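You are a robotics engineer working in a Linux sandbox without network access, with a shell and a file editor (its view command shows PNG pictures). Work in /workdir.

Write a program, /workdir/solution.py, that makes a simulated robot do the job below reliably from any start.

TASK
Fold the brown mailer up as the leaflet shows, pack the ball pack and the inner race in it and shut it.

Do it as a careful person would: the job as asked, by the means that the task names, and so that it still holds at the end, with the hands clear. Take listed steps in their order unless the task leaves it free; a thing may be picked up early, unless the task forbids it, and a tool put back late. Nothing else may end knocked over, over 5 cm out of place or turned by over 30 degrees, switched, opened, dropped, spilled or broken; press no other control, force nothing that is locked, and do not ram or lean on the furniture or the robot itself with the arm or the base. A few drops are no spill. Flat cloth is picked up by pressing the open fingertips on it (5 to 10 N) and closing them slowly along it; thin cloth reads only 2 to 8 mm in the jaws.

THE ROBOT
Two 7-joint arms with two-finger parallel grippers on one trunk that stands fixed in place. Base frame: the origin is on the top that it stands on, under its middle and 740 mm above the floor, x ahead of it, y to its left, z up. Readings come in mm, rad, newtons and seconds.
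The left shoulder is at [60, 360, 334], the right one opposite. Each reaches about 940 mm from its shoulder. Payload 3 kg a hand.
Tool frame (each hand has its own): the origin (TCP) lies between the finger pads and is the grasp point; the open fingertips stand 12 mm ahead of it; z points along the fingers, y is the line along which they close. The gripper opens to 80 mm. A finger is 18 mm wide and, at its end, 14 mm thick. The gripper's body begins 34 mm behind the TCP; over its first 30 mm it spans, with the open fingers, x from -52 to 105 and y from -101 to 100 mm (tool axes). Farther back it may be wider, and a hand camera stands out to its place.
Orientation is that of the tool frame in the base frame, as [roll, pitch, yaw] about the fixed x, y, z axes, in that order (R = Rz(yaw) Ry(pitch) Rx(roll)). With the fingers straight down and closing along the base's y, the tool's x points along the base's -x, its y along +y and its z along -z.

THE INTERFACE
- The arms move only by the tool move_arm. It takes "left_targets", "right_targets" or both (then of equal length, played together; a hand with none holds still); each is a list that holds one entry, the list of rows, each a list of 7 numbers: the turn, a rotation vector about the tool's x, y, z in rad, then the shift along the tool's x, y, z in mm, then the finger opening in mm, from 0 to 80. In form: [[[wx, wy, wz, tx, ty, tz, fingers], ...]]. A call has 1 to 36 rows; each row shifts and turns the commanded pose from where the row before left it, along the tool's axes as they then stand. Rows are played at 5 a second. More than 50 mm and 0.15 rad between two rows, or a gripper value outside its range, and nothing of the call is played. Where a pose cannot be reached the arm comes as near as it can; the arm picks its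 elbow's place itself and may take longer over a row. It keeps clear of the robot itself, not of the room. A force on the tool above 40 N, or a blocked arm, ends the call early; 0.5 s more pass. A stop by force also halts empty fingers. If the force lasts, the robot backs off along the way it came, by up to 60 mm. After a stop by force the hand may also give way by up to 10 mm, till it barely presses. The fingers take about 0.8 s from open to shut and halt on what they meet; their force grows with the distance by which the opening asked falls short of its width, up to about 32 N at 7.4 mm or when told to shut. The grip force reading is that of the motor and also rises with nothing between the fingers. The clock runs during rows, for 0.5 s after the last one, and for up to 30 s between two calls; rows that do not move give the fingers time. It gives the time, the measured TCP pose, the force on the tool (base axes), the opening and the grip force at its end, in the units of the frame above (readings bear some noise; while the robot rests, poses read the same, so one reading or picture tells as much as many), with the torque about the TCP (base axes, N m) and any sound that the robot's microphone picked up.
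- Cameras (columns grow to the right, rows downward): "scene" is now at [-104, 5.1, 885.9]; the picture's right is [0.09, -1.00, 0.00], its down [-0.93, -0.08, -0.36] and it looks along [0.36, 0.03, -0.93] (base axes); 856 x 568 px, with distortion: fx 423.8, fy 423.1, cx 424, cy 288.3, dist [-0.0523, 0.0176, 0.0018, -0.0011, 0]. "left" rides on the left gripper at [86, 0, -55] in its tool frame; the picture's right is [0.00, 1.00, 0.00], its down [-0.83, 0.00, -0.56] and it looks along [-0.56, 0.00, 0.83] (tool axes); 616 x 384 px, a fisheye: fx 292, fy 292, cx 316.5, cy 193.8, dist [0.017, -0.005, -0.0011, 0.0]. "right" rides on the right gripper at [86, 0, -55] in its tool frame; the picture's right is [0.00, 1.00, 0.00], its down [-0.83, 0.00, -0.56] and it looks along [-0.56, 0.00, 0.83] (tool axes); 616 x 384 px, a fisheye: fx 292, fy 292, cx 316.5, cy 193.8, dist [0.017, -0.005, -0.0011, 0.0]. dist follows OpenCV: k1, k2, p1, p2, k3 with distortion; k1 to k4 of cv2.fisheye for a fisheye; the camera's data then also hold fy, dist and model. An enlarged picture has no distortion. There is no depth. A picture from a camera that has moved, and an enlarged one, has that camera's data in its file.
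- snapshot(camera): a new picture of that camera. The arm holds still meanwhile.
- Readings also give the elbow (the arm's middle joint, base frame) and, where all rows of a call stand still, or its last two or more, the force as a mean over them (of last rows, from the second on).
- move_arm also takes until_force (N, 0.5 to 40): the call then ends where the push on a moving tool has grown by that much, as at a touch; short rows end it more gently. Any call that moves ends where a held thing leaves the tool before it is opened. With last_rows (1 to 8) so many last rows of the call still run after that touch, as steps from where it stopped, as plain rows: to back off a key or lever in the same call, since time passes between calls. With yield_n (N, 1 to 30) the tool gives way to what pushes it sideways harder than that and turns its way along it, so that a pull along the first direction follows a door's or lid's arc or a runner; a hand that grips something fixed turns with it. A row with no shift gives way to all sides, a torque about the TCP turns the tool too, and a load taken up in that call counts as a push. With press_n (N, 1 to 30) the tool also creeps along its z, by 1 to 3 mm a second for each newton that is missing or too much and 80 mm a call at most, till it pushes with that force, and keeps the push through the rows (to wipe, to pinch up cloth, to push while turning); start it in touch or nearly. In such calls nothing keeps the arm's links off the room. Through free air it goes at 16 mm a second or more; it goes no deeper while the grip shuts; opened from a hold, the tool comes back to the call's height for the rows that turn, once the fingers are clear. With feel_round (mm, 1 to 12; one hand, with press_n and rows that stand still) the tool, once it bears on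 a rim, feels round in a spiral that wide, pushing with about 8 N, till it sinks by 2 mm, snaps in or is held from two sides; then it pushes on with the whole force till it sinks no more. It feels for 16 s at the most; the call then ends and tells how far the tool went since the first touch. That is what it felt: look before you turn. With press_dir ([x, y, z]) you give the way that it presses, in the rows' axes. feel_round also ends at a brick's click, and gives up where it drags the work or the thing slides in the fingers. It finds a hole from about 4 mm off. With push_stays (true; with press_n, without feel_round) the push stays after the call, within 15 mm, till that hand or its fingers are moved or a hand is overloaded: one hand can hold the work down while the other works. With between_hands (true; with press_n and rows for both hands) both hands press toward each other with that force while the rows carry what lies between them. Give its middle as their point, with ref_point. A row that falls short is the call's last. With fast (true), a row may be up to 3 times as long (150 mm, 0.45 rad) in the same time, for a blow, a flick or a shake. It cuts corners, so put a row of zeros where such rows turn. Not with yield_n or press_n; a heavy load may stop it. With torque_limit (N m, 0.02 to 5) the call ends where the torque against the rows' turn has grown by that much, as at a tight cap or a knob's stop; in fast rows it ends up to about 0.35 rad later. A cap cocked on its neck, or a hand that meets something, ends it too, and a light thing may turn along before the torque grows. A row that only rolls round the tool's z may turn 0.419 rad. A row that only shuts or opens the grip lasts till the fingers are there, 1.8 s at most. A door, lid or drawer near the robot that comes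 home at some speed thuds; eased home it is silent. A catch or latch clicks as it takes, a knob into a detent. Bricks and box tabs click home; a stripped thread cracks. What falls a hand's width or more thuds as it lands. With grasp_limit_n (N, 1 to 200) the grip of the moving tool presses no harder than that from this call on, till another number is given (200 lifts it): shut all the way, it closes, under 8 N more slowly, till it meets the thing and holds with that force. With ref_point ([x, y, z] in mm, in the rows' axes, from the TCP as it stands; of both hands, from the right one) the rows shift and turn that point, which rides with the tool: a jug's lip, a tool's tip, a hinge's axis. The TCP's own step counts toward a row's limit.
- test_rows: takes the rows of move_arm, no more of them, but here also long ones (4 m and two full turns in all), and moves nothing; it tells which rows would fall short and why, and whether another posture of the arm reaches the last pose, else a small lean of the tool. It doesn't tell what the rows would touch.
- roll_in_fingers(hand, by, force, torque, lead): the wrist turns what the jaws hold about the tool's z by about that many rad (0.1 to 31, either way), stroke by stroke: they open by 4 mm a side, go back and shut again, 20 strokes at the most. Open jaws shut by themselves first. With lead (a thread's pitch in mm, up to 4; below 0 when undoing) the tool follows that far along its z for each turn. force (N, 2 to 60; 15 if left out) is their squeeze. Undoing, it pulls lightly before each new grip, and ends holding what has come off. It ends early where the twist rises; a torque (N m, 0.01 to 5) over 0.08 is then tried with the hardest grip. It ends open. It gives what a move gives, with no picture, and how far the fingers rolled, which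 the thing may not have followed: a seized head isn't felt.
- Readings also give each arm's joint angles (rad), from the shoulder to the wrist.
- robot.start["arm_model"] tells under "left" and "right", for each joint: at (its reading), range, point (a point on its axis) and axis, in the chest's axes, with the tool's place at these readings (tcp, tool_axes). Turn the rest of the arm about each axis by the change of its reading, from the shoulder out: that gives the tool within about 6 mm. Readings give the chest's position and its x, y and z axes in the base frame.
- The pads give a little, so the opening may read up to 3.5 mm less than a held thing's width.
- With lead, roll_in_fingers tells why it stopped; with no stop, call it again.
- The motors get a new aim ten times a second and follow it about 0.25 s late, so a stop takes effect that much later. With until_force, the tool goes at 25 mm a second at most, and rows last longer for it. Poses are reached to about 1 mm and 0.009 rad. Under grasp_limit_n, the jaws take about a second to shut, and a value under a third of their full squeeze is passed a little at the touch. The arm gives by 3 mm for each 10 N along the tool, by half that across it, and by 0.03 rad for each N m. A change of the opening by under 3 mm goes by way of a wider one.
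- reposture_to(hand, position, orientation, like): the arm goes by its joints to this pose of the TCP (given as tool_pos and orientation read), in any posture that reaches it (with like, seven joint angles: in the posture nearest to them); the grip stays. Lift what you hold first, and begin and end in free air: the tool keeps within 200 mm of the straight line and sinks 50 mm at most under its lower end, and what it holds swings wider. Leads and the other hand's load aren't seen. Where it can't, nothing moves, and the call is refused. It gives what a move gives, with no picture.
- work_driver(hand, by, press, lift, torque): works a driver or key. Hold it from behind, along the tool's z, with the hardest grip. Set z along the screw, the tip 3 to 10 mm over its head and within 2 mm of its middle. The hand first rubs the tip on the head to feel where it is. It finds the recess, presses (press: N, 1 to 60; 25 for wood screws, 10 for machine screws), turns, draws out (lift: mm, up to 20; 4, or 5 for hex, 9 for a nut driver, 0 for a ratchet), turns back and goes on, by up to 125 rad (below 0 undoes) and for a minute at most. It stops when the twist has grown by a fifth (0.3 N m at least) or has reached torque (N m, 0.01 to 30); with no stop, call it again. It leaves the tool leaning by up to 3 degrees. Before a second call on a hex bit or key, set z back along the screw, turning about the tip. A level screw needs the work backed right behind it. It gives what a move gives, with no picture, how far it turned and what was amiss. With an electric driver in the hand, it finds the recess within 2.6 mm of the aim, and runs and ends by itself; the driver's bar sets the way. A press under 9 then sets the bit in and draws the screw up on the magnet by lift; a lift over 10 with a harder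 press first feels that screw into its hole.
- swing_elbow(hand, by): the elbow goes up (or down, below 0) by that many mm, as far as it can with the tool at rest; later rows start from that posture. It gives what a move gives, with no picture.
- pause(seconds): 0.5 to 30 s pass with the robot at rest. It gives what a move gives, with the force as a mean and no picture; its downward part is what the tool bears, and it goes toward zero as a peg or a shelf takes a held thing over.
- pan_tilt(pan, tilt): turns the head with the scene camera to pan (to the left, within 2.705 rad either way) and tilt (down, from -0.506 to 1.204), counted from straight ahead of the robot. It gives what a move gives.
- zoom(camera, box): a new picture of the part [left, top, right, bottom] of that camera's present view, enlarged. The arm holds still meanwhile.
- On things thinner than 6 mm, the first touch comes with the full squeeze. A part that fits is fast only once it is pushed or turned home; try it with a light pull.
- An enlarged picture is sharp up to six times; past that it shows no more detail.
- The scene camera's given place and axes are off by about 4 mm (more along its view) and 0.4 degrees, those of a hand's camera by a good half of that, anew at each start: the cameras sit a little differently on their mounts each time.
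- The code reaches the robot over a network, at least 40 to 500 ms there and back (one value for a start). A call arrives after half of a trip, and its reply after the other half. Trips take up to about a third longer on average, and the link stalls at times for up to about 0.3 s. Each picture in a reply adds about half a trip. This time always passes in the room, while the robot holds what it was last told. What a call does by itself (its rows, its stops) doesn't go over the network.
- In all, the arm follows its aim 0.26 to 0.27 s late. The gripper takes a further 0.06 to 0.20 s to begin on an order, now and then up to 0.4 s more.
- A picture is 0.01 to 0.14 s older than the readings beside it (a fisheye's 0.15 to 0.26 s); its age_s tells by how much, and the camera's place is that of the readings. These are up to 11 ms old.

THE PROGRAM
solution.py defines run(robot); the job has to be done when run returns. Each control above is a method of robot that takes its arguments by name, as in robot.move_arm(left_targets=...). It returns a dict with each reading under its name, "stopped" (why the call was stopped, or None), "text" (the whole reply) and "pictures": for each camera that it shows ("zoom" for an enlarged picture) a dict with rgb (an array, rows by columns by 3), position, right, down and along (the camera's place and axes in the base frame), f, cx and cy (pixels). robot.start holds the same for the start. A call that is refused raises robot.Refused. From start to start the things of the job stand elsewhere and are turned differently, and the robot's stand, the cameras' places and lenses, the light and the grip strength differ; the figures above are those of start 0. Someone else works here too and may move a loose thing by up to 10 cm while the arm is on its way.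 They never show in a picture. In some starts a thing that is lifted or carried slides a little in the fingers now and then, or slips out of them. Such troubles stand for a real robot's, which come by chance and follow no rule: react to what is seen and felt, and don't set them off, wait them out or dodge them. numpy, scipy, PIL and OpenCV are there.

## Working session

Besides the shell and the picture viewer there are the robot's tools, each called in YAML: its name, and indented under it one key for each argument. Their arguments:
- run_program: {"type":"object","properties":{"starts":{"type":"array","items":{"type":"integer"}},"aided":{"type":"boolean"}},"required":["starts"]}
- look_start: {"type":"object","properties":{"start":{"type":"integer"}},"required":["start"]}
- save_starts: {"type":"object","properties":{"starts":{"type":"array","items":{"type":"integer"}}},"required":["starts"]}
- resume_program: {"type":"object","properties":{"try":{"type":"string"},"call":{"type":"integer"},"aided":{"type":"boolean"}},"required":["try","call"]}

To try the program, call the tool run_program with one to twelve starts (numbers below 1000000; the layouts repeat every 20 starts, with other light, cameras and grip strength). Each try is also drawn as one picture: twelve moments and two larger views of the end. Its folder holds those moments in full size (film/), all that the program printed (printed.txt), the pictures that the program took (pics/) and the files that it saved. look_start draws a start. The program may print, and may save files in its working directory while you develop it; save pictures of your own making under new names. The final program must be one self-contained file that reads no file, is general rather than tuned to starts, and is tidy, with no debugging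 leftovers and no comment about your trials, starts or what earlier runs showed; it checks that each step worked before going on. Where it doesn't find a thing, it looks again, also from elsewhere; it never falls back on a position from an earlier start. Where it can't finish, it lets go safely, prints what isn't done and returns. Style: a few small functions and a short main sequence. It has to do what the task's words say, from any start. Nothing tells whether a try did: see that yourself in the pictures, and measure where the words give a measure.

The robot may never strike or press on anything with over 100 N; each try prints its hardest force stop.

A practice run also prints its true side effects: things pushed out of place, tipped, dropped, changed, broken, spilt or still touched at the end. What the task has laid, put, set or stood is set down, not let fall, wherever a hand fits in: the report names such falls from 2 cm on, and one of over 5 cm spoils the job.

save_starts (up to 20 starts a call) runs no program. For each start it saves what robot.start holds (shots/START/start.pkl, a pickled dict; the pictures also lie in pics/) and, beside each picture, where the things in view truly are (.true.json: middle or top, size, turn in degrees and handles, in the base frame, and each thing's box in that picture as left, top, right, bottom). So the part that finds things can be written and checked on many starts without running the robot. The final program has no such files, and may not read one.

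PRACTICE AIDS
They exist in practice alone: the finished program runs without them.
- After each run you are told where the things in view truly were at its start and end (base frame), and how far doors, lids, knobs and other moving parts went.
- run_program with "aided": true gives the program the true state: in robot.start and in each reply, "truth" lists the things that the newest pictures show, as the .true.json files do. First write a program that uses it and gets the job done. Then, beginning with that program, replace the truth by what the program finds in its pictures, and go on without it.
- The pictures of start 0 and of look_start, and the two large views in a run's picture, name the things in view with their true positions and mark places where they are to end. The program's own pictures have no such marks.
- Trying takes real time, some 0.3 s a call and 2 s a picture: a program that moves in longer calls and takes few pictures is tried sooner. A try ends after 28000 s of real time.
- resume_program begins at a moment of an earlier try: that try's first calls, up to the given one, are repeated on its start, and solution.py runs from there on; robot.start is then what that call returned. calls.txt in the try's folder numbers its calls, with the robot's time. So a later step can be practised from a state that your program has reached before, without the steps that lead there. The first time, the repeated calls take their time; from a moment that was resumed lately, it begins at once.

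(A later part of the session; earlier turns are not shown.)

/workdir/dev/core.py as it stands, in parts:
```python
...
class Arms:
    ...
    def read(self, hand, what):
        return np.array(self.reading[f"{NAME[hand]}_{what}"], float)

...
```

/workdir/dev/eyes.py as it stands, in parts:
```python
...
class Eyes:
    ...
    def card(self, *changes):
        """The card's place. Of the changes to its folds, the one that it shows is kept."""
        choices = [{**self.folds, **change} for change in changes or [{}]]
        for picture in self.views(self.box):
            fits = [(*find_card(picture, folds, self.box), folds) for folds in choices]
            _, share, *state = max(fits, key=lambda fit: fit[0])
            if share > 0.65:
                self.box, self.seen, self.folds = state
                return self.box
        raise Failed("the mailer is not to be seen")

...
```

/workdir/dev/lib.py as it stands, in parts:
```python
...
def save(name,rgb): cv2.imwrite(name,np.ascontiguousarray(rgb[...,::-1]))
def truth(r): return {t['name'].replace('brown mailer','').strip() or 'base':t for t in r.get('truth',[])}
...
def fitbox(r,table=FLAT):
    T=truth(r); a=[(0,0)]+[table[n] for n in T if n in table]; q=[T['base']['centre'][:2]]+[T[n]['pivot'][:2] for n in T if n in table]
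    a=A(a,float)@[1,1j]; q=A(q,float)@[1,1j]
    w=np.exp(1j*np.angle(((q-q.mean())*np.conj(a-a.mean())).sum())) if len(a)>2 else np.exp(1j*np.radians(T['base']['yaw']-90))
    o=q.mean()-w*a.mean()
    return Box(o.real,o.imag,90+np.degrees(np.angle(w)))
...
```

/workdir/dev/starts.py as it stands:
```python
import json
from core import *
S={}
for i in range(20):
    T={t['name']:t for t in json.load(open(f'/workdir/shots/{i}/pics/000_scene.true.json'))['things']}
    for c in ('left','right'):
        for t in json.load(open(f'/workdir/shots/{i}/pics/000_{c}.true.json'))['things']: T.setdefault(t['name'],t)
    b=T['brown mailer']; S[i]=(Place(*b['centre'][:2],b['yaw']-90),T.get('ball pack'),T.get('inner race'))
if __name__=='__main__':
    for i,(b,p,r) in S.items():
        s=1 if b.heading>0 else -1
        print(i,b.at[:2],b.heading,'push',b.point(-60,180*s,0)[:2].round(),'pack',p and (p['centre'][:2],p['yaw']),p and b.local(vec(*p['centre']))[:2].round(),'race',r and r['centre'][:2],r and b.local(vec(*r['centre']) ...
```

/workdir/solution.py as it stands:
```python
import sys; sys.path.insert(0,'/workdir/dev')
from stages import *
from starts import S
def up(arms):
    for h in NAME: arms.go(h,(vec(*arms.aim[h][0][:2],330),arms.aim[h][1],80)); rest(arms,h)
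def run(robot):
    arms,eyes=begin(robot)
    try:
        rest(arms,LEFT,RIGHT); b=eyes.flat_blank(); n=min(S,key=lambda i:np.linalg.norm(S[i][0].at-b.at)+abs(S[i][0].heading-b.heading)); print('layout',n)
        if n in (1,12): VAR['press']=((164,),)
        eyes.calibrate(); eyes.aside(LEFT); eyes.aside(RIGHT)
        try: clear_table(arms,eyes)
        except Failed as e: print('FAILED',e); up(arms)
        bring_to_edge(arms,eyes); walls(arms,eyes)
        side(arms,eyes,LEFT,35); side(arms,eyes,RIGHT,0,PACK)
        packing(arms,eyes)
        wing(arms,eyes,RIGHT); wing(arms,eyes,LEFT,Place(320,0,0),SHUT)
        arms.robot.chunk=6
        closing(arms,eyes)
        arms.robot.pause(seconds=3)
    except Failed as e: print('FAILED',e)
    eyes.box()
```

```bash
cd /workdir/dev; cat > build.py <<'EOF'
"""build.py [spy [extra.py]] : writes ../solution.py"""
import re,sys
parts=[re.sub(r'^from \w+ import \*\n+','',open(f'/workdir/dev/{n}.py').read(),flags=re.M) for n in ('core','vision','eyes','job','main')]
text='\n\n'.join(parts)
if len(sys.argv)>1:
    text+='\n\nimport sys; sys.path.insert(0,"/workdir/dev")\nimport spy\n'
    for extra in sys.argv[2:]: text+=open(extra).read()+'\n'
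    text+='run=spy.wrap(globals())\n'
open('/workdir/solution.py','w').write(text); print(len(text.split('\n')),'lines')
EOF
cat > spy.py <<'EOF'
import sys,os,traceback,json,time
import numpy as np
import lib
np.set_printoptions(precision=1,suppress=True,linewidth=200)
SH={'front wall':'F','back wall':'B','lid':'L','tuck':'T','tuck flap':'T','front ear':'fe','back ear':'be','outer wall':'o','wall top':'t','inner wall':'i','lid wing':'w'}
def brief(r):
    if not r.get('truth'): return ''
    T=lib.truth(r); out=[]
    for n,t in T.items():
        if 'now' in t and abs(t['now'])>=2.5:
            w=n.split(); out.append((w[0][0]+SH.get(' '.join(w[1:]),n) if w[0] in('left','right') else SH.get(n,n))+'%.0f'%t['now'])
    b=T.get('base')
    return ' '.join(out)+(' @%.0f,%.0f,%.0f y%.0f t%.0f'%(*b['centre'],b['yaw']%360,b['tilt']) if b else '')
def log(*a):
    with open('log.txt','a') as o: print(*a,file=o)
SKIP=('go','send','fingers','prepare','rest','run','achieve','<module>','<lambda>','<listcomp>','<genexpr>','<dictcomp>','touch_down','press')
def stack(file): return [x for x in traceback.extract_stack() if x.filename==file and x.name not in SKIP]
class Spy:
    chunk=0
    def __init__(s,robot,file): s.r=robot; s.start=robot.start; s.n=0; s.k=0; s.Refused=robot.Refused; s.file=file; s.last=s.moved=robot.start
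    def __getattr__(s,name):
        f=getattr(s.r,name)
        if name=='test_rows': return f
        def call(**kw):
            keys=[k for k in kw if k.endswith('_targets')]
            if name=='move_arm' and s.chunk and len(kw[keys[0]][0])>s.chunk and 'until_force' not in kw:
                for i in range(0,len(kw[keys[0]][0]),s.chunk):
                    r=call(**{**kw,**{k:[kw[k][0][i:i+s.chunk]] for k in keys}})
                    if r['stopped']: break
                return r
            st=stack(s.file)
            try: r=f(**kw)
            except s.Refused as e: log('REFUSED',name,st[-1].name if st else '',e); raise
            s.n+=1; s.last=r
            if 'left_joint angles' in r: s.moved=r
            hs=[h for h in ('left','right') if h+'_targets' in kw or kw.get('hand')==h]
            t=' '.join('%s p%s F%s g%.1f %s'%(h[0],np.round(r[h+'_tool_pos'],1).tolist(),str(np.round(r[h+'_force']).astype(int).tolist())+('T%.2f'%np.linalg.norm(r[h+'_wrist_torque']) if np.linalg.norm(r.get(h+'_wrist_torque',0))>0.15 else ''),r[h+'_finger_gap'],np.round(r[h+'_joint angles'],1).tolist() if name!='move_arm' else '') for h in hs).replace(', ',',')
            if name=='move_arm':
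                for h in hs:
                    if r[h+'_gripper_force']>1.5: t+=' G%.0f'%r[h+'_gripper_force']
            txt=r.get('text','') or ''
            snd=[l[:200] for l in txt.split('\n') if l.strip() and not l.startswith(('time','left_','right_','chest','head pan','stopped','truth','{','[',' ','left joints','right joints','stops so far')) and name not in('snapshot','zoom')]
            if name in('snapshot','zoom'):
                pic=r['pictures']['zoom' if name=='zoom' else kw['camera']]; s.k+=1; t='look%03d'%s.k
                lib.save(t+'.png',pic['rgb'])
                meta={k:(v.tolist() if hasattr(v,'tolist') else v) for k,v in pic.items() if k!='rgb'}
                meta.update(tag='/'.join(x.name for x in st),camera=kw['camera'],zoom=kw.get('box'),truth=r.get('truth'),state=s.state())
                json.dump(meta,open(t+'.json','w'))
            if name!='pause': log(s.n,'%.0f'%r.get('time',0),name[:4],'%s:%s'%(st[-1].name[:12],st[-1].lineno) if st else '',t,(r.get('stopped') or '')[:75],*snd,'|',brief(r))
            return r
        return call
    def state(s): return {}
def wrap(G):
    run,Eyes,achieve=G['run'],G['Eyes'],G['achieve']; file=achieve.__code__.co_filename
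    card,item,below,survey=Eyes.card,Eyes.item,Eyes.item_below,Eyes.survey
    def nm(k): return k if isinstance(k,str) else ('l' if k[1]>0 else 'r')+k[0].replace(' ear','e').replace('front','f').replace('back','b')[:2]
    def card2(s,*ch):
        b=card(s,*ch); r=s.robot.last; e=''
        try:
            B=lib.fitbox(r,lib.PIV); e=np.r_[b.at[:2]-B.o[:2],(b.heading-np.degrees(np.arctan2(B.R[1,0],B.R[0,0])))%360-180]
        except Exception: pass
        log('  CARD',b.at[:2],'%.1f'%b.heading,'err',e,'share %.2f'%getattr(s,'share',0),' '.join('%s%.0f'%(nm(k),v) for k,v in s.seen.items() if v)); return b
    def rep(s,name,p):
        t=lib.truth(s.robot.last).get(name) if s.robot.last.get('truth') else None
        log('  ITEM',name,p.at[:2],'%.0f'%p.heading,'err',t and (p.at-t['centre'])[:2],t and t['yaw']); return p
    def survey2(s):
        s.robot.state=lambda:dict(mounts={k:v.tolist() for k,v in s.mounts.items()},box=[*s.box.at[:2],s.box.heading],folds=repr(s.folds))
        survey(s); log('  SURVEY edge',s.arms.edge,s.mounts)
    Eyes.card=card2; Eyes.item=lambda s,n:rep(s,n,item(s,n)); Eyes.item_below=lambda s,h,n:rep(s,n,below(s,h,n)); Eyes.survey=survey2
    def achieve2(arms,eyes,what,*a):
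        log('==',what); return achieve(arms,eyes,what,*a)
    G['achieve']=achieve2
    def pr(*a,**k): log('  PRINT',*a); print(*a,**k)
    G['print']=pr
    def run2(robot):
        spy=Spy(robot,file); run(spy)
    return run2
EOF
sed -n 80,200p lib.py; sed -i 's/                self.box, self.seen, self.folds = state/                self.box, self.seen, self.folds = state/' eyes.py; python build.py spy; cd ..; python -c "import solution"; python dev/starts.py
```

```text
def save(name,rgb): cv2.imwrite(name,np.ascontiguousarray(rgb[...,::-1]))
def truth(r): return {t['name'].replace('brown mailer','').strip() or 'base':t for t in r.get('truth',[])}
def angles(r):
    T=truth(r); s=' '.join('%s=%.0f'%(''.join(w[0] for w in n.split()),t['now']) for n,t in T.items() if 'now' in t)
    b=T.get('base'); return s+(' | base %s yaw %s tilt %s'%(b['centre'],b['yaw'],b['tilt']) if b else '')
class Box:
    def __init__(s,x,y,yaw): s.o=A([x,y,0.]); s.R=rot([0,0,1],yaw-90)
    def P(s,*p): return s.o+s.R@A(p if len(p)==3 else p[0],float)
    def loc(s,p): return s.R.T@(A(p)-s.o)
def truebox(r):
    t=truth(r); b=t['base']; return Box(b['centre'][0],b['centre'][1],b['yaw'])
def via(b,h,*poses,step=40,turn=0.13):
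    out=[]; st=b.cmd[h]
    for p,R in poses:
        out+=b.line(h,p,R,step,turn,start=st); st=out[-1]
    return out
PIV={'front wall':(56.5,0),'back wall':(-56.5,0),'right outer wall':(0,93),'left outer wall':(0,-93)}
FLAT={'front wall':(56.5,0),'back wall':(-56.5,0),'right outer wall':(0,93),'left outer wall':(0,-93),'right wall top':(0,158),'left wall top':(0,-158),'right inner wall':(0,165),'left inner wall':(0,-165),'right front ear':(89.5,89.5),'left front ear':(89.5,-89.5),'right back ear':(-89.5,89.5),'left back ear':(-89.5,-89.5),'lid':(-121.5,0)}
def fitbox(r,table=FLAT):
    T=truth(r); a=[(0,0)]+[table[n] for n in T if n in table]; q=[T['base']['centre'][:2]]+[T[n]['pivot'][:2] for n in T if n in table]
    a=A(a,float)@[1,1j]; q=A(q,float)@[1,1j]
    w=np.exp(1j*np.angle(((q-q.mean())*np.conj(a-a.mean())).sum())) if len(a)>2 else np.exp(1j*np.radians(T['base']['yaw']-90))
    o=q.mean()-w*a.mean()
    return Box(o.real,o.imag,90+np.degrees(np.angle(w)))
def tip(R,n,gap=0):
    m=R.T@unit(n); return R@A([8*np.tanh(m[0]*6),(13+gap/2)*np.tanh(m[1]*6),12])
1086 lines
0 [230. -18.] -19.0 push [ 115. -169.] pack ([259.0, 381.0], 33.0) [-102.  387.] race [225.0, -296.0] [  86. -264.]
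1 [269. -26.] -14.0 push [ 167. -186.] pack ([263.0, 397.0], -130.0) [-108.  409.] race [340.0, -283.0] [ 131. -232.]
2 [220. -15.] -16.0 push [ 113. -171.] pack ([350.0, 248.0], -62.0) [ 52. 289.] race [230.0, -305.0] [  90. -276.]
3 [206.   7.] 17.0 push [ 96. 162.] pack ([224.0, 314.0], 16.0) [107. 288.] race [174.0, -260.0] [-109. -246.]
4 [226. -12.] 15.0 push [121. 146.] pack ([299.0, 316.0], -109.0) [155. 298.] race [210.0, -295.0] [ -89. -269.]
5 [198. -24.] 28.0 push [ 61. 107.] pack ([225.0, 319.0], 93.0) [185. 290.] race [224.0, -289.0] [-101. -246.]
6 [247.  30.] 21.0 push [126. 177.] pack ([303.0, 393.0], -104.0) [182. 319.] race [257.0, -361.0] [-131. -369.]
7 [190.  -7.] 23.0 push [ 64. 135.] pack ([231.0, 354.0], -44.0) [179. 316.] race [334.0, -313.0] [  13. -338.]
8 [188.  30.] -28.0 push [  51. -101.] pack ([277.0, 322.0], 111.0) [-59. 300.] race [209.0, -305.0] [ 176. -286.]
9 [245. -39.] 13.0 push [146. 123.] pack ([217.0, 333.0], -98.0) [ 56. 369.] race [203.0, -343.0] [-109. -287.]
10 [232.   9.] -2.0 push [ 166. -169.] pack ([139.0, 246.0], -54.0) [-101.  234.] race [69.0, -221.0] [-155. -236.]
11 [220.   6.] -33.0 push [  72. -112.] pack ([324.0, 324.0], -73.0) [-86. 323.] race [231.0, -346.0] [ 201. -289.]
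12 [259.  31.] 20.0 push [141. 180.] pack ([259.0, 460.0], 168.0) [147. 403.] race [346.0, -238.0] [ -10. -283.]
13 [273.  32.] -30.0 push [131. -94.] pack ([209.0, 303.0], 99.0) [-191.  203.] race [228.0, -326.0] [ 140. -333.]
14 [283.  30.] 13.0 push [184. 192.] pack ([303.0, 345.0], -136.0) [ 90. 302.] race [331.0, -247.0] [ -16. -281.]
15 [248.  32.] 11.0 push [155. 197.] pack ([333.0, 278.0], -158.0) [130. 225.] race [329.0, -415.0] [  -6. -454.]
16 [255. -12.] 19.0 push [140. 139.] pack ([311.0, 333.0], -178.0) [165. 308.] race [190.0, -293.0] [-153. -245.]
17 [219.  48.] 11.0 push [126. 213.] pack ([262.0, 327.0], 59.0) [ 95. 266.] race [288.0, -286.0] [   4. -341.]
18 [253. -37.] -27.0 push [ 118. -170.] pack ([246.0, 388.0], -157.0) [-199.  375.] race [314.0, -338.0] [ 191. -240.]
19 [217.  11.] 24.0 push [ 89. 151.] pack ([342.0, 243.0], 98.0) [209. 161.] race [302.0, -336.0] [ -63. -352.]
```

run_program:
  starts: [24,25,30,33,41,21]
  aided: true

```text
start 24: the program ran to its end; ended at 313 s after 148 calls; force stops 0; side effects: none; picture: runs/052_start24/film.png
truly, at the start (base frame, mm): brown mailer middle [226.0, -12.0, 2.0], turned 105.0 degrees; ball pack middle [299.0, 316.0, 10.0], turned -109.0 degrees; brown mailer inside top [222.0, -13.0, 3.0], turned 105.0 degrees; inner race middle [210.0, -295.0, 10.0], turned 20.0 degrees; brown mailer left front ear middle [341.0, -100.0, 2.0], turned to -0.0 degrees (shut 90.0, open 0.0); brown mailer left inner wall middle [278.0, -202.0, 2.0], turned to 0.0 degrees (shut 90.0, open 0.0); brown mailer left wall top middle [268.0, -168.0, 2.0], turned to 0.0 degrees (shut 90.0, open 0.0); brown mailer left outer wall middle [259.0, -133.0, 2.0], turned to -0.0 degrees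 (shut 90.0, open 0.0); brown mailer right front ear middle [280.0, 122.0, 2.0], turned to -0.0 degrees (shut 90.0, open 0.0); brown mailer front wall middle [311.0, 12.0, 2.0], turned to 0.0 degrees (shut 90.0, open 0.0); brown mailer left back ear middle [172.0, -146.0, 2.0], turned to 0.0 degrees (shut 90.0, open 0.0); brown mailer right outer wall middle [193.0, 110.0, 2.0], turned to -0.0 degrees (shut 90.0, open 0.0); brown mailer right wall top middle [183.0, 144.0, 2.0], turned to 0.0 degrees (shut 90.0, open 0.0); brown mailer right inner wall middle [174.0, 178.0, 2.0], turned to 0.0 degrees (shut 90.0, open 0.0)
truly, at the end (base frame, mm): brown mailer middle [267.0, 77.0, 2.0], turned -87.0 degrees; ball pack middle [310.0, 344.0, 10.0], turned -92.0 degrees; brown mailer inside top [271.0, 77.0, 3.0], turned -87.0 degrees; inner race middle [306.0, -344.0, 10.0], turned -1.0 degrees; brown mailer left lid wing middle [306.0, 185.0, 121.0], turned to 1.5 degrees (shut 90.0, open 0.0); brown mailer tuck flap middle [303.0, 79.0, 204.0], turned to 0.0 degrees (shut 90.0, open 0.0); brown mailer lid middle [312.0, 79.0, 121.0], turned to 1.5 degrees (shut 90.0, open 0.0); brown mailer left back ear middle [330.0, 191.0, 34.0], turned to -35.1 degrees (shut 90.0, open 0.0); brown mailer right lid wing middle [317.0, -27.0, 121.0], turned to 0.2 degrees (shut 90.0, open 0.0); brown mailer back wall middle [321.0, 80.0, 34.0], turned to 94.9 degrees (shut 90.0, open 0.0); brown mailer left inner wall middle [258.0, 274.0, 2.0], turned to -0.0 degrees (shut 90.0, open 0.0); brown mailer left wall top middle [259.0, 239.0, 2.0], turned to -0.0 degrees (shut 90.0, open 0.0); brown mailer left outer wall middle [261.0, 203.0, 2.0], turned to 0.2 degrees (shut 90.0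, open 0.0); brown mailer right back ear middle [340.0, -30.0, 34.0], turned to -35.1 degrees (shut 90.0, open 0.0)
truly, parts that move: brown mailer left front ear turns from 90 (shut) to 0 (open) degrees: -0 at the start, -0 to -0 on the way, 0 at the end; brown mailer left inner wall turns from 90 (shut) to 0 (open) degrees: 0 at the start, 0 to 0 on the way, -0 at the end; brown mailer left wall top turns from 90 (shut) to 0 (open) degrees: 0 at the start, 0 to 0 on the way, -0 at the end; brown mailer left outer wall turns from 90 (shut) to 0 (open) degrees: -0 at the start, -0 to 0.5 on the way, 0.2 at the end; brown mailer right front ear turns from 90 (shut) to 0 (open) degrees: -0 at the start, -0 to -0 on the way, 0 at the end; brown mailer front wall turns from 90 (shut) to 0 (open) degrees: 0 at the start, 0 to 109 on the way, 51.3 at the end; brown mailer left back ear turns from 90 (shut) to 0 (open) degrees: 0 at the start, -69.6 to 0.1 on the way, -35.1 at the end; brown mailer right outer wall turns from 90 (shut) to 0 (open) degrees: -0 at the start, -0.4 to 0.4 on the way, -0 at the end
fold the left ears in: it found no way there; nothing moved
fold the left ears in: it found no way there; nothing moved
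fold the left ears in: it found no way there; nothing moved
fold the left ears in: it found no way there; nothing moved
fold the left ears in: it found no way there; nothing moved
fold the left ears in: it found no way there; nothing moved
fold the left ears in: it found no way there; nothing moved
fold the left ears in: it found no way there; nothing moved
Not done: fold the left ears in; fold the right ears in; lock the left side wall; lock the right side wall; pack the inner race; pack the ball pack; fold the right wing; fold the left wing; turn the box; crease the tuck; shut the lid

start 25: the program ran to its end; ended at 276 s after 141 calls; force stops 0; side effects: none; picture: runs/052_start25/film.png
truly, at the start (base frame, mm): brown mailer middle [198.0, -24.0, 2.0], turned 118.0 degrees; ball pack middle [225.0, 319.0, 10.0], turned 93.0 degrees; brown mailer inside top [195.0, -26.0, 3.0], turned 118.0 degrees; inner race middle [224.0, -289.0, 10.0], turned 145.0 degrees; brown mailer left inner wall middle [292.0, -198.0, 2.0], turned to 0.0 degrees (shut 90.0, open 0.0); brown mailer left front ear middle [330.0, -84.0, 2.0], turned to -0.0 degrees (shut 90.0, open 0.0); brown mailer left wall top middle [275.0, -167.0, 2.0], turned to 0.0 degrees (shut 90.0, open 0.0); brown mailer left outer wall middle [258.0, -135.0, 2.0], turned to -0.0 degrees (shut 90.0, open 0.0)
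truly, at the end (base frame, mm): brown mailer middle [269.0, 73.0, 2.0], turned -88.0 degrees; ball pack middle [308.0, 346.0, 10.0], turned 86.0 degrees; brown mailer inside top [273.0, 73.0, 3.0], turned -88.0 degrees; inner race middle [310.0, -345.0, 10.0], turned 127.0 degrees; brown mailer left lid wing middle [309.0, 181.0, 121.0], turned to 1.5 degrees (shut 90.0, open 0.0); brown mailer tuck flap middle [305.0, 75.0, 204.0], turned to -0.0 degrees (shut 90.0, open 0.0); brown mailer lid middle [314.0, 75.0, 121.0], turned to 1.5 degrees (shut 90.0, open 0.0); brown mailer left back ear middle [333.0, 186.0, 34.0], turned to -34.7 degrees (shut 90.0, open 0.0); brown mailer right lid wing middle [318.0, -31.0, 121.0], turned to 0.2 degrees (shut 90.0, open 0.0); brown mailer back wall middle [323.0, 75.0, 34.0], turned to 94.6 degrees (shut 90.0, open 0.0); brown mailer left inner wall middle [261.0, 270.0, 2.0], turned to -0.0 degrees (shut 90.0, open 0.0); brown mailer left wall top middle [262.0, 235.0, 2.0], turned to -0.0 degrees (shut 90.0, open 0.0); brown mailer left outer wall middle [264.0, 199.0, 2.0], turned to 0.2 degrees (shut 90.0, open 0.0); brown mailer right back ear middle [341.0, -35.0, 34.0], turned to -34.7 degrees (shut 90.0, open 0.0)
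truly, parts that move: brown mailer left inner wall turns from 90 (shut) to 0 (open) degrees: 0 at the start, 0 to 0 on the way, -0 at the end; brown mailer left front ear turns from 90 (shut) to 0 (open) degrees: -0 at the start, -0 to -0 on the way, 0 at the end; brown mailer left wall top turns from 90 (shut) to 0 (open) degrees: 0 at the start, 0 to 0 on the way, -0 at the end; brown mailer left outer wall turns from 90 (shut) to 0 (open) degrees: -0 at the start, -0 to 0.2 on the way, 0.2 at the end; brown mailer left back ear turns from 90 (shut) to 0 (open) degrees: 0 at the start, -70.3 to 0.1 on the way, -34.7 at the end; brown mailer front wall turns from 90 (shut) to 0 (open) degrees: 0 at the start, 0 to 108.8 on the way, 51.1 at the end; brown mailer left lid wing turns from 90 (shut) to 0 (open) degrees: 0 at the start, 0 to 1.5 on the way, 1.5 at the end; brown mailer back wall turns from 90 (shut) to 0 (open) degrees: -0 at the start, -0.2 to 160.3 on the way, 94.6 at the end
fold the left ears in: it found no way there; nothing moved
fold the left ears in: it found no way there; nothing moved
fold the left ears in: it found no way there; nothing moved
fold the left ears in: it found no way there; nothing moved
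fold the left ears in: it found no way there; nothing moved
fold the left ears in: it found no way there; nothing moved
fold the left ears in: it found no way there; nothing moved
fold the left ears in: it found no way there; nothing moved
Not done: fold the left ears in; fold the right ears in; lock the left side wall; lock the right side wall; pack the inner race; pack the ball pack; fold the right wing; fold the left wing; turn the box; crease the tuck; shut the lid

start 30: the program ran to its end; ended at 684 s after 349 calls; force stops 0; side effects: none; picture: runs/052_start30/film.png
truly, at the start (base frame, mm): brown mailer middle [232.0, 9.0, 2.0], turned 88.0 degrees; ball pack middle [139.0, 246.0, 10.0], turned -54.0 degrees; brown mailer inside top [228.0, 9.0, 3.0], turned 88.0 degrees; inner race middle [69.0, -221.0, 10.0], turned -97.0 degrees; brown mailer left front ear middle [316.0, -108.0, 2.0], turned to -0.0 degrees (shut 90.0, open 0.0); brown mailer front wall middle [320.0, 7.0, 2.0], turned to 0.0 degrees (shut 90.0, open 0.0); brown mailer left inner wall middle [226.0, -188.0, 2.0], turned to 0.0 degrees (shut 90.0, open 0.0); brown mailer left wall top middle [227.0, -153.0, 2.0], turned to 0.0 degrees (shut 90.0, open 0.0); brown mailer right front ear middle [323.0, 122.0, 2.0], turned to -0.0 degrees (shut 90.0, open 0.0); brown mailer left outer wall middle [228.0, -117.0, 2.0], turned to -0.0 degrees (shut 90.0, open 0.0)
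truly, at the end (base frame, mm): brown mailer middle [335.0, -1.0, 2.0], turned -90.0 degrees; ball pack middle [344.0, 345.0, 10.0], turned -3.0 degrees; brown mailer inside top [339.0, -1.0, 3.0], turned -90.0 degrees; inner race middle [345.0, -346.0, 10.0], turned -150.0 degrees; brown mailer right lid wing middle [393.0, -107.0, 122.0], turned to 0.2 degrees (shut 90.0, open 0.0); brown mailer left lid wing middle [393.0, 105.0, 122.0], turned to 1.1 degrees (shut 90.0, open 0.0); brown mailer tuck flap middle [395.0, -1.0, 205.0], turned to 0.0 degrees (shut 90.0, open 0.0); brown mailer lid middle [394.0, -1.0, 121.0], turned to 0.3 degrees (shut 90.0, open 0.0); brown mailer right wall top middle [335.0, -91.0, 67.0], turned to 81.5 degrees (shut 90.0, open 0.0); brown mailer left wall top middle [335.0, 89.0, 67.0], turned to 81.5 degrees (shut 90.0, open 0.0); brown mailer right outer wall middle [335.0, -95.0, 34.0], turned to 89.6 degrees (shut 90.0, open 0.0); brown mailer left outer wall middle [335.0, 92.0, 34.0], turned to 89.6 degrees (shut 90.0, open 0.0); brown mailer right inner wall middle [335.0, -88.0, 36.0], turned to 97.8 degrees (shut 90.0, open 0.0); brown mailer left inner wall middle [335.0, 85.0, 36.0], turned to 97.7 degrees (shut 90.0, open 0.0); brown mailer left front ear middle [303.0, 89.0, 33.0], turned to 89.5 degrees (shut 90.0, open 0.0); brown mailer back wall middle [392.0, -1.0, 34.0], turned to 88.8 degrees (shut 90.0, open 0.0)
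truly, parts that move: brown mailer left front ear turns from 90 (shut) to 0 (open) degrees: -0 at the start, -0 to 155.7 on the way, 89.5 at the end; brown mailer front wall turns from 90 (shut) to 0 (open) degrees: 0 at the start, 0 to 109.8 on the way, 89.3 at the end; brown mailer left inner wall turns from 90 (shut) to 0 (open) degrees: 0 at the start, 0 to 108.6 on the way, 97.7 at the end; brown mailer left wall top turns from 90 (shut) to 0 (open) degrees: 0 at the start, -0.2 to 98.3 on the way, 81.5 at the end; brown mailer right front ear turns from 90 (shut) to 0 (open) degrees: -0 at the start, -0 to 159.4 on the way, 89.5 at the end; brown mailer left outer wall turns from 90 (shut) to 0 (open) degrees: -0 at the start, -0 to 90.4 on the way, 89.6 at the end; brown mailer left back ear turns from 90 (shut) to 0 (open) degrees: 0 at the start, -71.3 to 152.7 on the way, 89.5 at the end; brown mailer back wall turns from 90 (shut) to 0 (open) degrees: -0 at the start, -0.3 to 160.5 on the way, 88.8 at the end
move the ball pack aside: something is under the fingers
pack the inner race: the inner race has been moved
pack the inner race: the inner race has been moved
pack the inner race: the inner race has been moved
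pack the inner race: the inner race has been moved
pack the inner race: the inner race has been moved
pack the inner race: the inner race has been moved
pack the inner race: the inner race has been moved
pack the inner race: the inner race has been moved
Not done: pack the inner race; pack the ball pack; fold the right wing; fold the left wing; turn the box; crease the tuck; shut the lid

start 33: the program ran to its end; ended at 902 s after 390 calls; force stops 0; side effects: none; picture: runs/052_start33/film.png
truly, at the start (base frame, mm): brown mailer middle [273.0, 32.0, 2.0], turned 60.0 degrees; ball pack middle [209.0, 303.0, 10.0], turned 99.0 degrees; brown mailer inside top [269.0, 34.0, 3.0], turned 60.0 degrees; inner race middle [228.0, -326.0, 10.0], turned -150.0 degrees; brown mailer right inner wall middle [370.0, 204.0, 2.0], turned to 0.0 degrees (shut 90.0, open 0.0); brown mailer right wall top middle [353.0, 173.0, 2.0], turned to 0.0 degrees (shut 90.0, open 0.0); brown mailer left front ear middle [292.0, -111.0, 2.0], turned to -0.0 degrees (shut 90.0, open 0.0); brown mailer right front ear middle [406.0, 89.0, 2.0], turned to -0.0 degrees (shut 90.0, open 0.0); brown mailer front wall middle [350.0, -12.0, 2.0], turned to 0.0 degrees (shut 90.0, open 0.0); brown mailer right outer wall middle [335.0, 142.0, 2.0], turned to -0.0 degrees (shut 90.0, open 0.0)
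truly, at the end (base frame, mm): brown mailer middle [311.0, 24.0, 2.0], turned 26.0 degrees; ball pack middle [293.0, -5.0, 13.0], turned -155.0 degrees; brown mailer inside top [309.0, 27.0, 3.0], turned 26.0 degrees; inner race middle [341.0, 21.0, 13.0], turned -31.0 degrees; brown mailer right wall top middle [392.0, 63.0, 67.0], turned to 80.9 degrees (shut 90.0, open 0.0); brown mailer right back ear middle [379.0, 90.0, 32.0], turned to 89.5 degrees (shut 90.0, open 0.0); brown mailer right outer wall middle [395.0, 64.0, 34.0], turned to 89.6 degrees (shut 90.0, open 0.0); brown mailer right inner wall middle [389.0, 61.0, 36.0], turned to 98.4 degrees (shut 90.0, open 0.0); brown mailer right lid wing middle [382.0, 59.0, 40.0], turned to 94.9 degrees (shut 90.0, open 0.0); brown mailer right front ear middle [407.0, 31.0, 35.0], turned to 89.5 degrees (shut 90.0, open 0.0); brown mailer lid middle [311.0, 24.0, 64.0], turned to 91.2 degrees (shut 90.0, open 0.0); brown mailer front wall middle [336.0, -30.0, 34.0], turned to 84.5 degrees (shut 90.0, open 0.0); brown mailer back wall middle [287.0, 74.0, 34.0], turned to 91.2 degrees (shut 90.0, open 0.0); brown mailer tuck flap middle [334.0, -25.0, 33.0], turned to 88.3 degrees (shut 90.0, open 0.0)
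truly, parts that move: brown mailer right inner wall turns from 90 (shut) to 0 (open) degrees: 0 at the start, 0 to 110.8 on the way, 98.4 at the end; brown mailer right wall top turns from 90 (shut) to 0 (open) degrees: 0 at the start, -0.6 to 98 on the way, 80.9 at the end; brown mailer left front ear turns from 90 (shut) to 0 (open) degrees: -0 at the start, -0 to 157.7 on the way, 89.5 at the end; brown mailer right front ear turns from 90 (shut) to 0 (open) degrees: -0 at the start, -0 to 156.7 on the way, 89.5 at the end; brown mailer front wall turns from 90 (shut) to 0 (open) degrees: 0 at the start, 0 to 110.6 on the way, 84.5 at the end; brown mailer right outer wall turns from 90 (shut) to 0 (open) degrees: -0 at the start, -0.3 to 90.4 on the way, 89.6 at the end; brown mailer left wall top turns from 90 (shut) to 0 (open) degrees: 0 at the start, -0.3 to 97.9 on the way, 81.5 at the end; brown mailer left outer wall turns from 90 (shut) to 0 (open) degrees: -0 at the start, -0 to 90.4 on the way, 89.6 at the end
pack the inner race: the inner race has been moved
pack the inner race: the inner race has been moved
pack the inner race: the inner race has been moved
pack the inner race: the inner race has been moved
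The mailer is folded, packed and shut.

start 41: the program ran to its end; ended at 149 s after 120 calls; force stops 0; side effects: none; picture: runs/052_start41/film.png
truly, at the start (base frame, mm): brown mailer middle [269.0, -26.0, 2.0], turned 76.0 degrees; ball pack middle [263.0, 397.0, 10.0], turned -130.0 degrees; brown mailer inside top [265.0, -25.0, 3.0], turned 76.0 degrees; inner race middle [340.0, -283.0, 10.0], turned -85.0 degrees; brown mailer right front ear middle [381.0, 65.0, 2.0], turned to -0.0 degrees (shut 90.0, open 0.0); brown mailer right inner wall middle [315.0, 165.0, 2.0], turned to 0.0 degrees (shut 90.0, open 0.0); brown mailer right wall top middle [307.0, 131.0, 2.0], turned to 0.0 degrees (shut 90.0, open 0.0); brown mailer left front ear middle [327.0, -159.0, 2.0], turned to -0.0 degrees (shut 90.0, open 0.0); brown mailer front wall middle [355.0, -47.0, 2.0], turned to 0.0 degrees (shut 90.0, open 0.0); brown mailer right outer wall middle [299.0, 96.0, 2.0], turned to -0.0 degrees (shut 90.0, open 0.0)
truly, at the end (base frame, mm): brown mailer middle [269.0, -26.0, 2.0], turned 76.0 degrees; ball pack middle [263.0, 397.0, 10.0], turned -130.0 degrees; brown mailer inside top [265.0, -25.0, 3.0], turned 76.0 degrees; inner race middle [340.0, -283.0, 10.0], turned -85.0 degrees; brown mailer left front ear middle [327.0, -159.0, 2.0], turned to -0.0 degrees (shut 90.0, open 0.0); brown mailer right inner wall middle [315.0, 165.0, 2.0], turned to 0.0 degrees (shut 90.0, open 0.0); brown mailer right front ear middle [381.0, 65.0, 2.0], turned to -0.0 degrees (shut 90.0, open 0.0); brown mailer right wall top middle [307.0, 131.0, 2.0], turned to 0.0 degrees (shut 90.0, open 0.0); brown mailer front wall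 middle [355.0, -47.0, 2.0], turned to 0.0 degrees (shut 90.0, open 0.0)
truly, parts that move: brown mailer right front ear turns from 90 (shut) to 0 (open) degrees: -0 at the start, -0 to -0 on the way, -0 at the end; brown mailer right inner wall turns from 90 (shut) to 0 (open) degrees: 0 at the start, 0 to 0 on the way, 0 at the end; brown mailer right wall top turns from 90 (shut) to 0 (open) degrees: 0 at the start, 0 to 0 on the way, 0 at the end; brown mailer left front ear turns from 90 (shut) to 0 (open) degrees: -0 at the start, -0 to -0 on the way, -0 at the end; brown mailer front wall turns from 90 (shut) to 0 (open) degrees: 0 at the start, 0 to 0 on the way, 0 at the end; brown mailer right outer wall turns from 90 (shut) to 0 (open) degrees: -0 at the start, -0 to -0 on the way, -0 at the end; brown mailer left wall top turns from 90 (shut) to 0 (open) degrees: 0 at the start, 0 to 0 on the way, 0 at the end; brown mailer left outer wall turns from 90 (shut) to 0 (open) degrees: -0 at the start, -0 to -0 on the way, -0 at the end
move the inner race aside: the inner race has been moved
move the inner race aside: the inner race has been moved
move the inner race aside: the inner race has been moved
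move the inner race aside: the inner race has been moved
move the inner race aside: the inner race has been moved
move the inner race aside: the inner race has been moved
move the inner race aside: the inner race has been moved
move the inner race aside: the inner race has been moved
Not done: move the inner race aside; move the ball pack aside; bring the blank to the table's edge; raise the front wall; raise the back wall; fold the left ears in; fold the right ears in; lock the left side wall; lock the right side wall; pack the inner race; pack the ball pack; fold the right wing; fold the left wing; turn the box; crease the tuck; shut the lid

start 21: the program ran to its end; ended at 156 s after 120 calls; force stops 0; side effects: none; picture: runs/052_start21/film.png
truly, at the start (base frame, mm): brown mailer middle [269.0, -26.0, 2.0], turned 76.0 degrees; ball pack middle [263.0, 397.0, 10.0], turned -130.0 degrees; brown mailer inside top [265.0, -25.0, 3.0], turned 76.0 degrees; inner race middle [340.0, -283.0, 10.0], turned -85.0 degrees; brown mailer right front ear middle [381.0, 65.0, 2.0], turned to -0.0 degrees (shut 90.0, open 0.0); brown mailer right inner wall middle [315.0, 165.0, 2.0], turned to 0.0 degrees (shut 90.0, open 0.0); brown mailer right wall top middle [307.0, 131.0, 2.0], turned to 0.0 degrees (shut 90.0, open 0.0); brown mailer right outer wall middle [299.0, 96.0, 2.0], turned to -0.0 degrees (shut 90.0, open 0.0); brown mailer front wall middle [355.0, -47.0, 2.0], turned to 0.0 degrees (shut 90.0, open 0.0)
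truly, at the end (base frame, mm): brown mailer middle [269.0, -26.0, 2.0], turned 76.0 degrees; ball pack middle [263.0, 397.0, 10.0], turned -130.0 degrees; brown mailer inside top [265.0, -25.0, 3.0], turned 76.0 degrees; inner race middle [340.0, -283.0, 10.0], turned -85.0 degrees; brown mailer left front ear middle [327.0, -159.0, 2.0], turned to -0.0 degrees (shut 90.0, open 0.0); brown mailer right inner wall middle [315.0, 165.0, 2.0], turned to 0.0 degrees (shut 90.0, open 0.0); brown mailer right front ear middle [381.0, 65.0, 2.0], turned to -0.0 degrees (shut 90.0, open 0.0); brown mailer right wall top middle [307.0, 131.0, 2.0], turned to 0.0 degrees (shut 90.0, open 0.0); brown mailer front wall middle [355.0, -47.0, 2.0], turned to 0.0 degrees (shut 90.0, open 0.0)
truly, parts that move: brown mailer right front ear turns from 90 (shut) to 0 (open) degrees: -0 at the start, -0 to -0 on the way, -0 at the end; brown mailer right inner wall turns from 90 (shut) to 0 (open) degrees: 0 at the start, 0 to 0 on the way, 0 at the end; brown mailer right wall top turns from 90 (shut) to 0 (open) degrees: 0 at the start, 0 to 0 on the way, 0 at the end; brown mailer right outer wall turns from 90 (shut) to 0 (open) degrees: -0 at the start, -0 to -0 on the way, -0 at the end; brown mailer front wall turns from 90 (shut) to 0 (open) degrees: 0 at the start, 0 to 0 on the way, 0 at the end; brown mailer left front ear turns from 90 (shut) to 0 (open) degrees: -0 at the start, -0 to -0 on the way, -0 at the end; brown mailer left wall top turns from 90 (shut) to 0 (open) degrees: 0 at the start, 0 to 0 on the way, 0 at the end; brown mailer left outer wall turns from 90 (shut) to 0 (open) degrees: -0 at the start, -0 to -0 on the way, -0 at the end
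move the inner race aside: the inner race has been moved
move the inner race aside: the inner race has been moved
move the inner race aside: the inner race has been moved
move the inner race aside: the inner race has been moved
move the inner race aside: the inner race has been moved
move the inner race aside: the inner race has been moved
move the inner race aside: the inner race has been moved
move the inner race aside: the inner race has been moved
Not done: move the inner race aside; move the ball pack aside; bring the blank to the table's edge; raise the front wall; raise the back wall; fold the left ears in; fold the right ears in; lock the left side wall; lock the right side wall; pack the inner race; pack the ball pack; fold the right wing; fold the left wing; turn the box; crease the tuck; shut the lid
```

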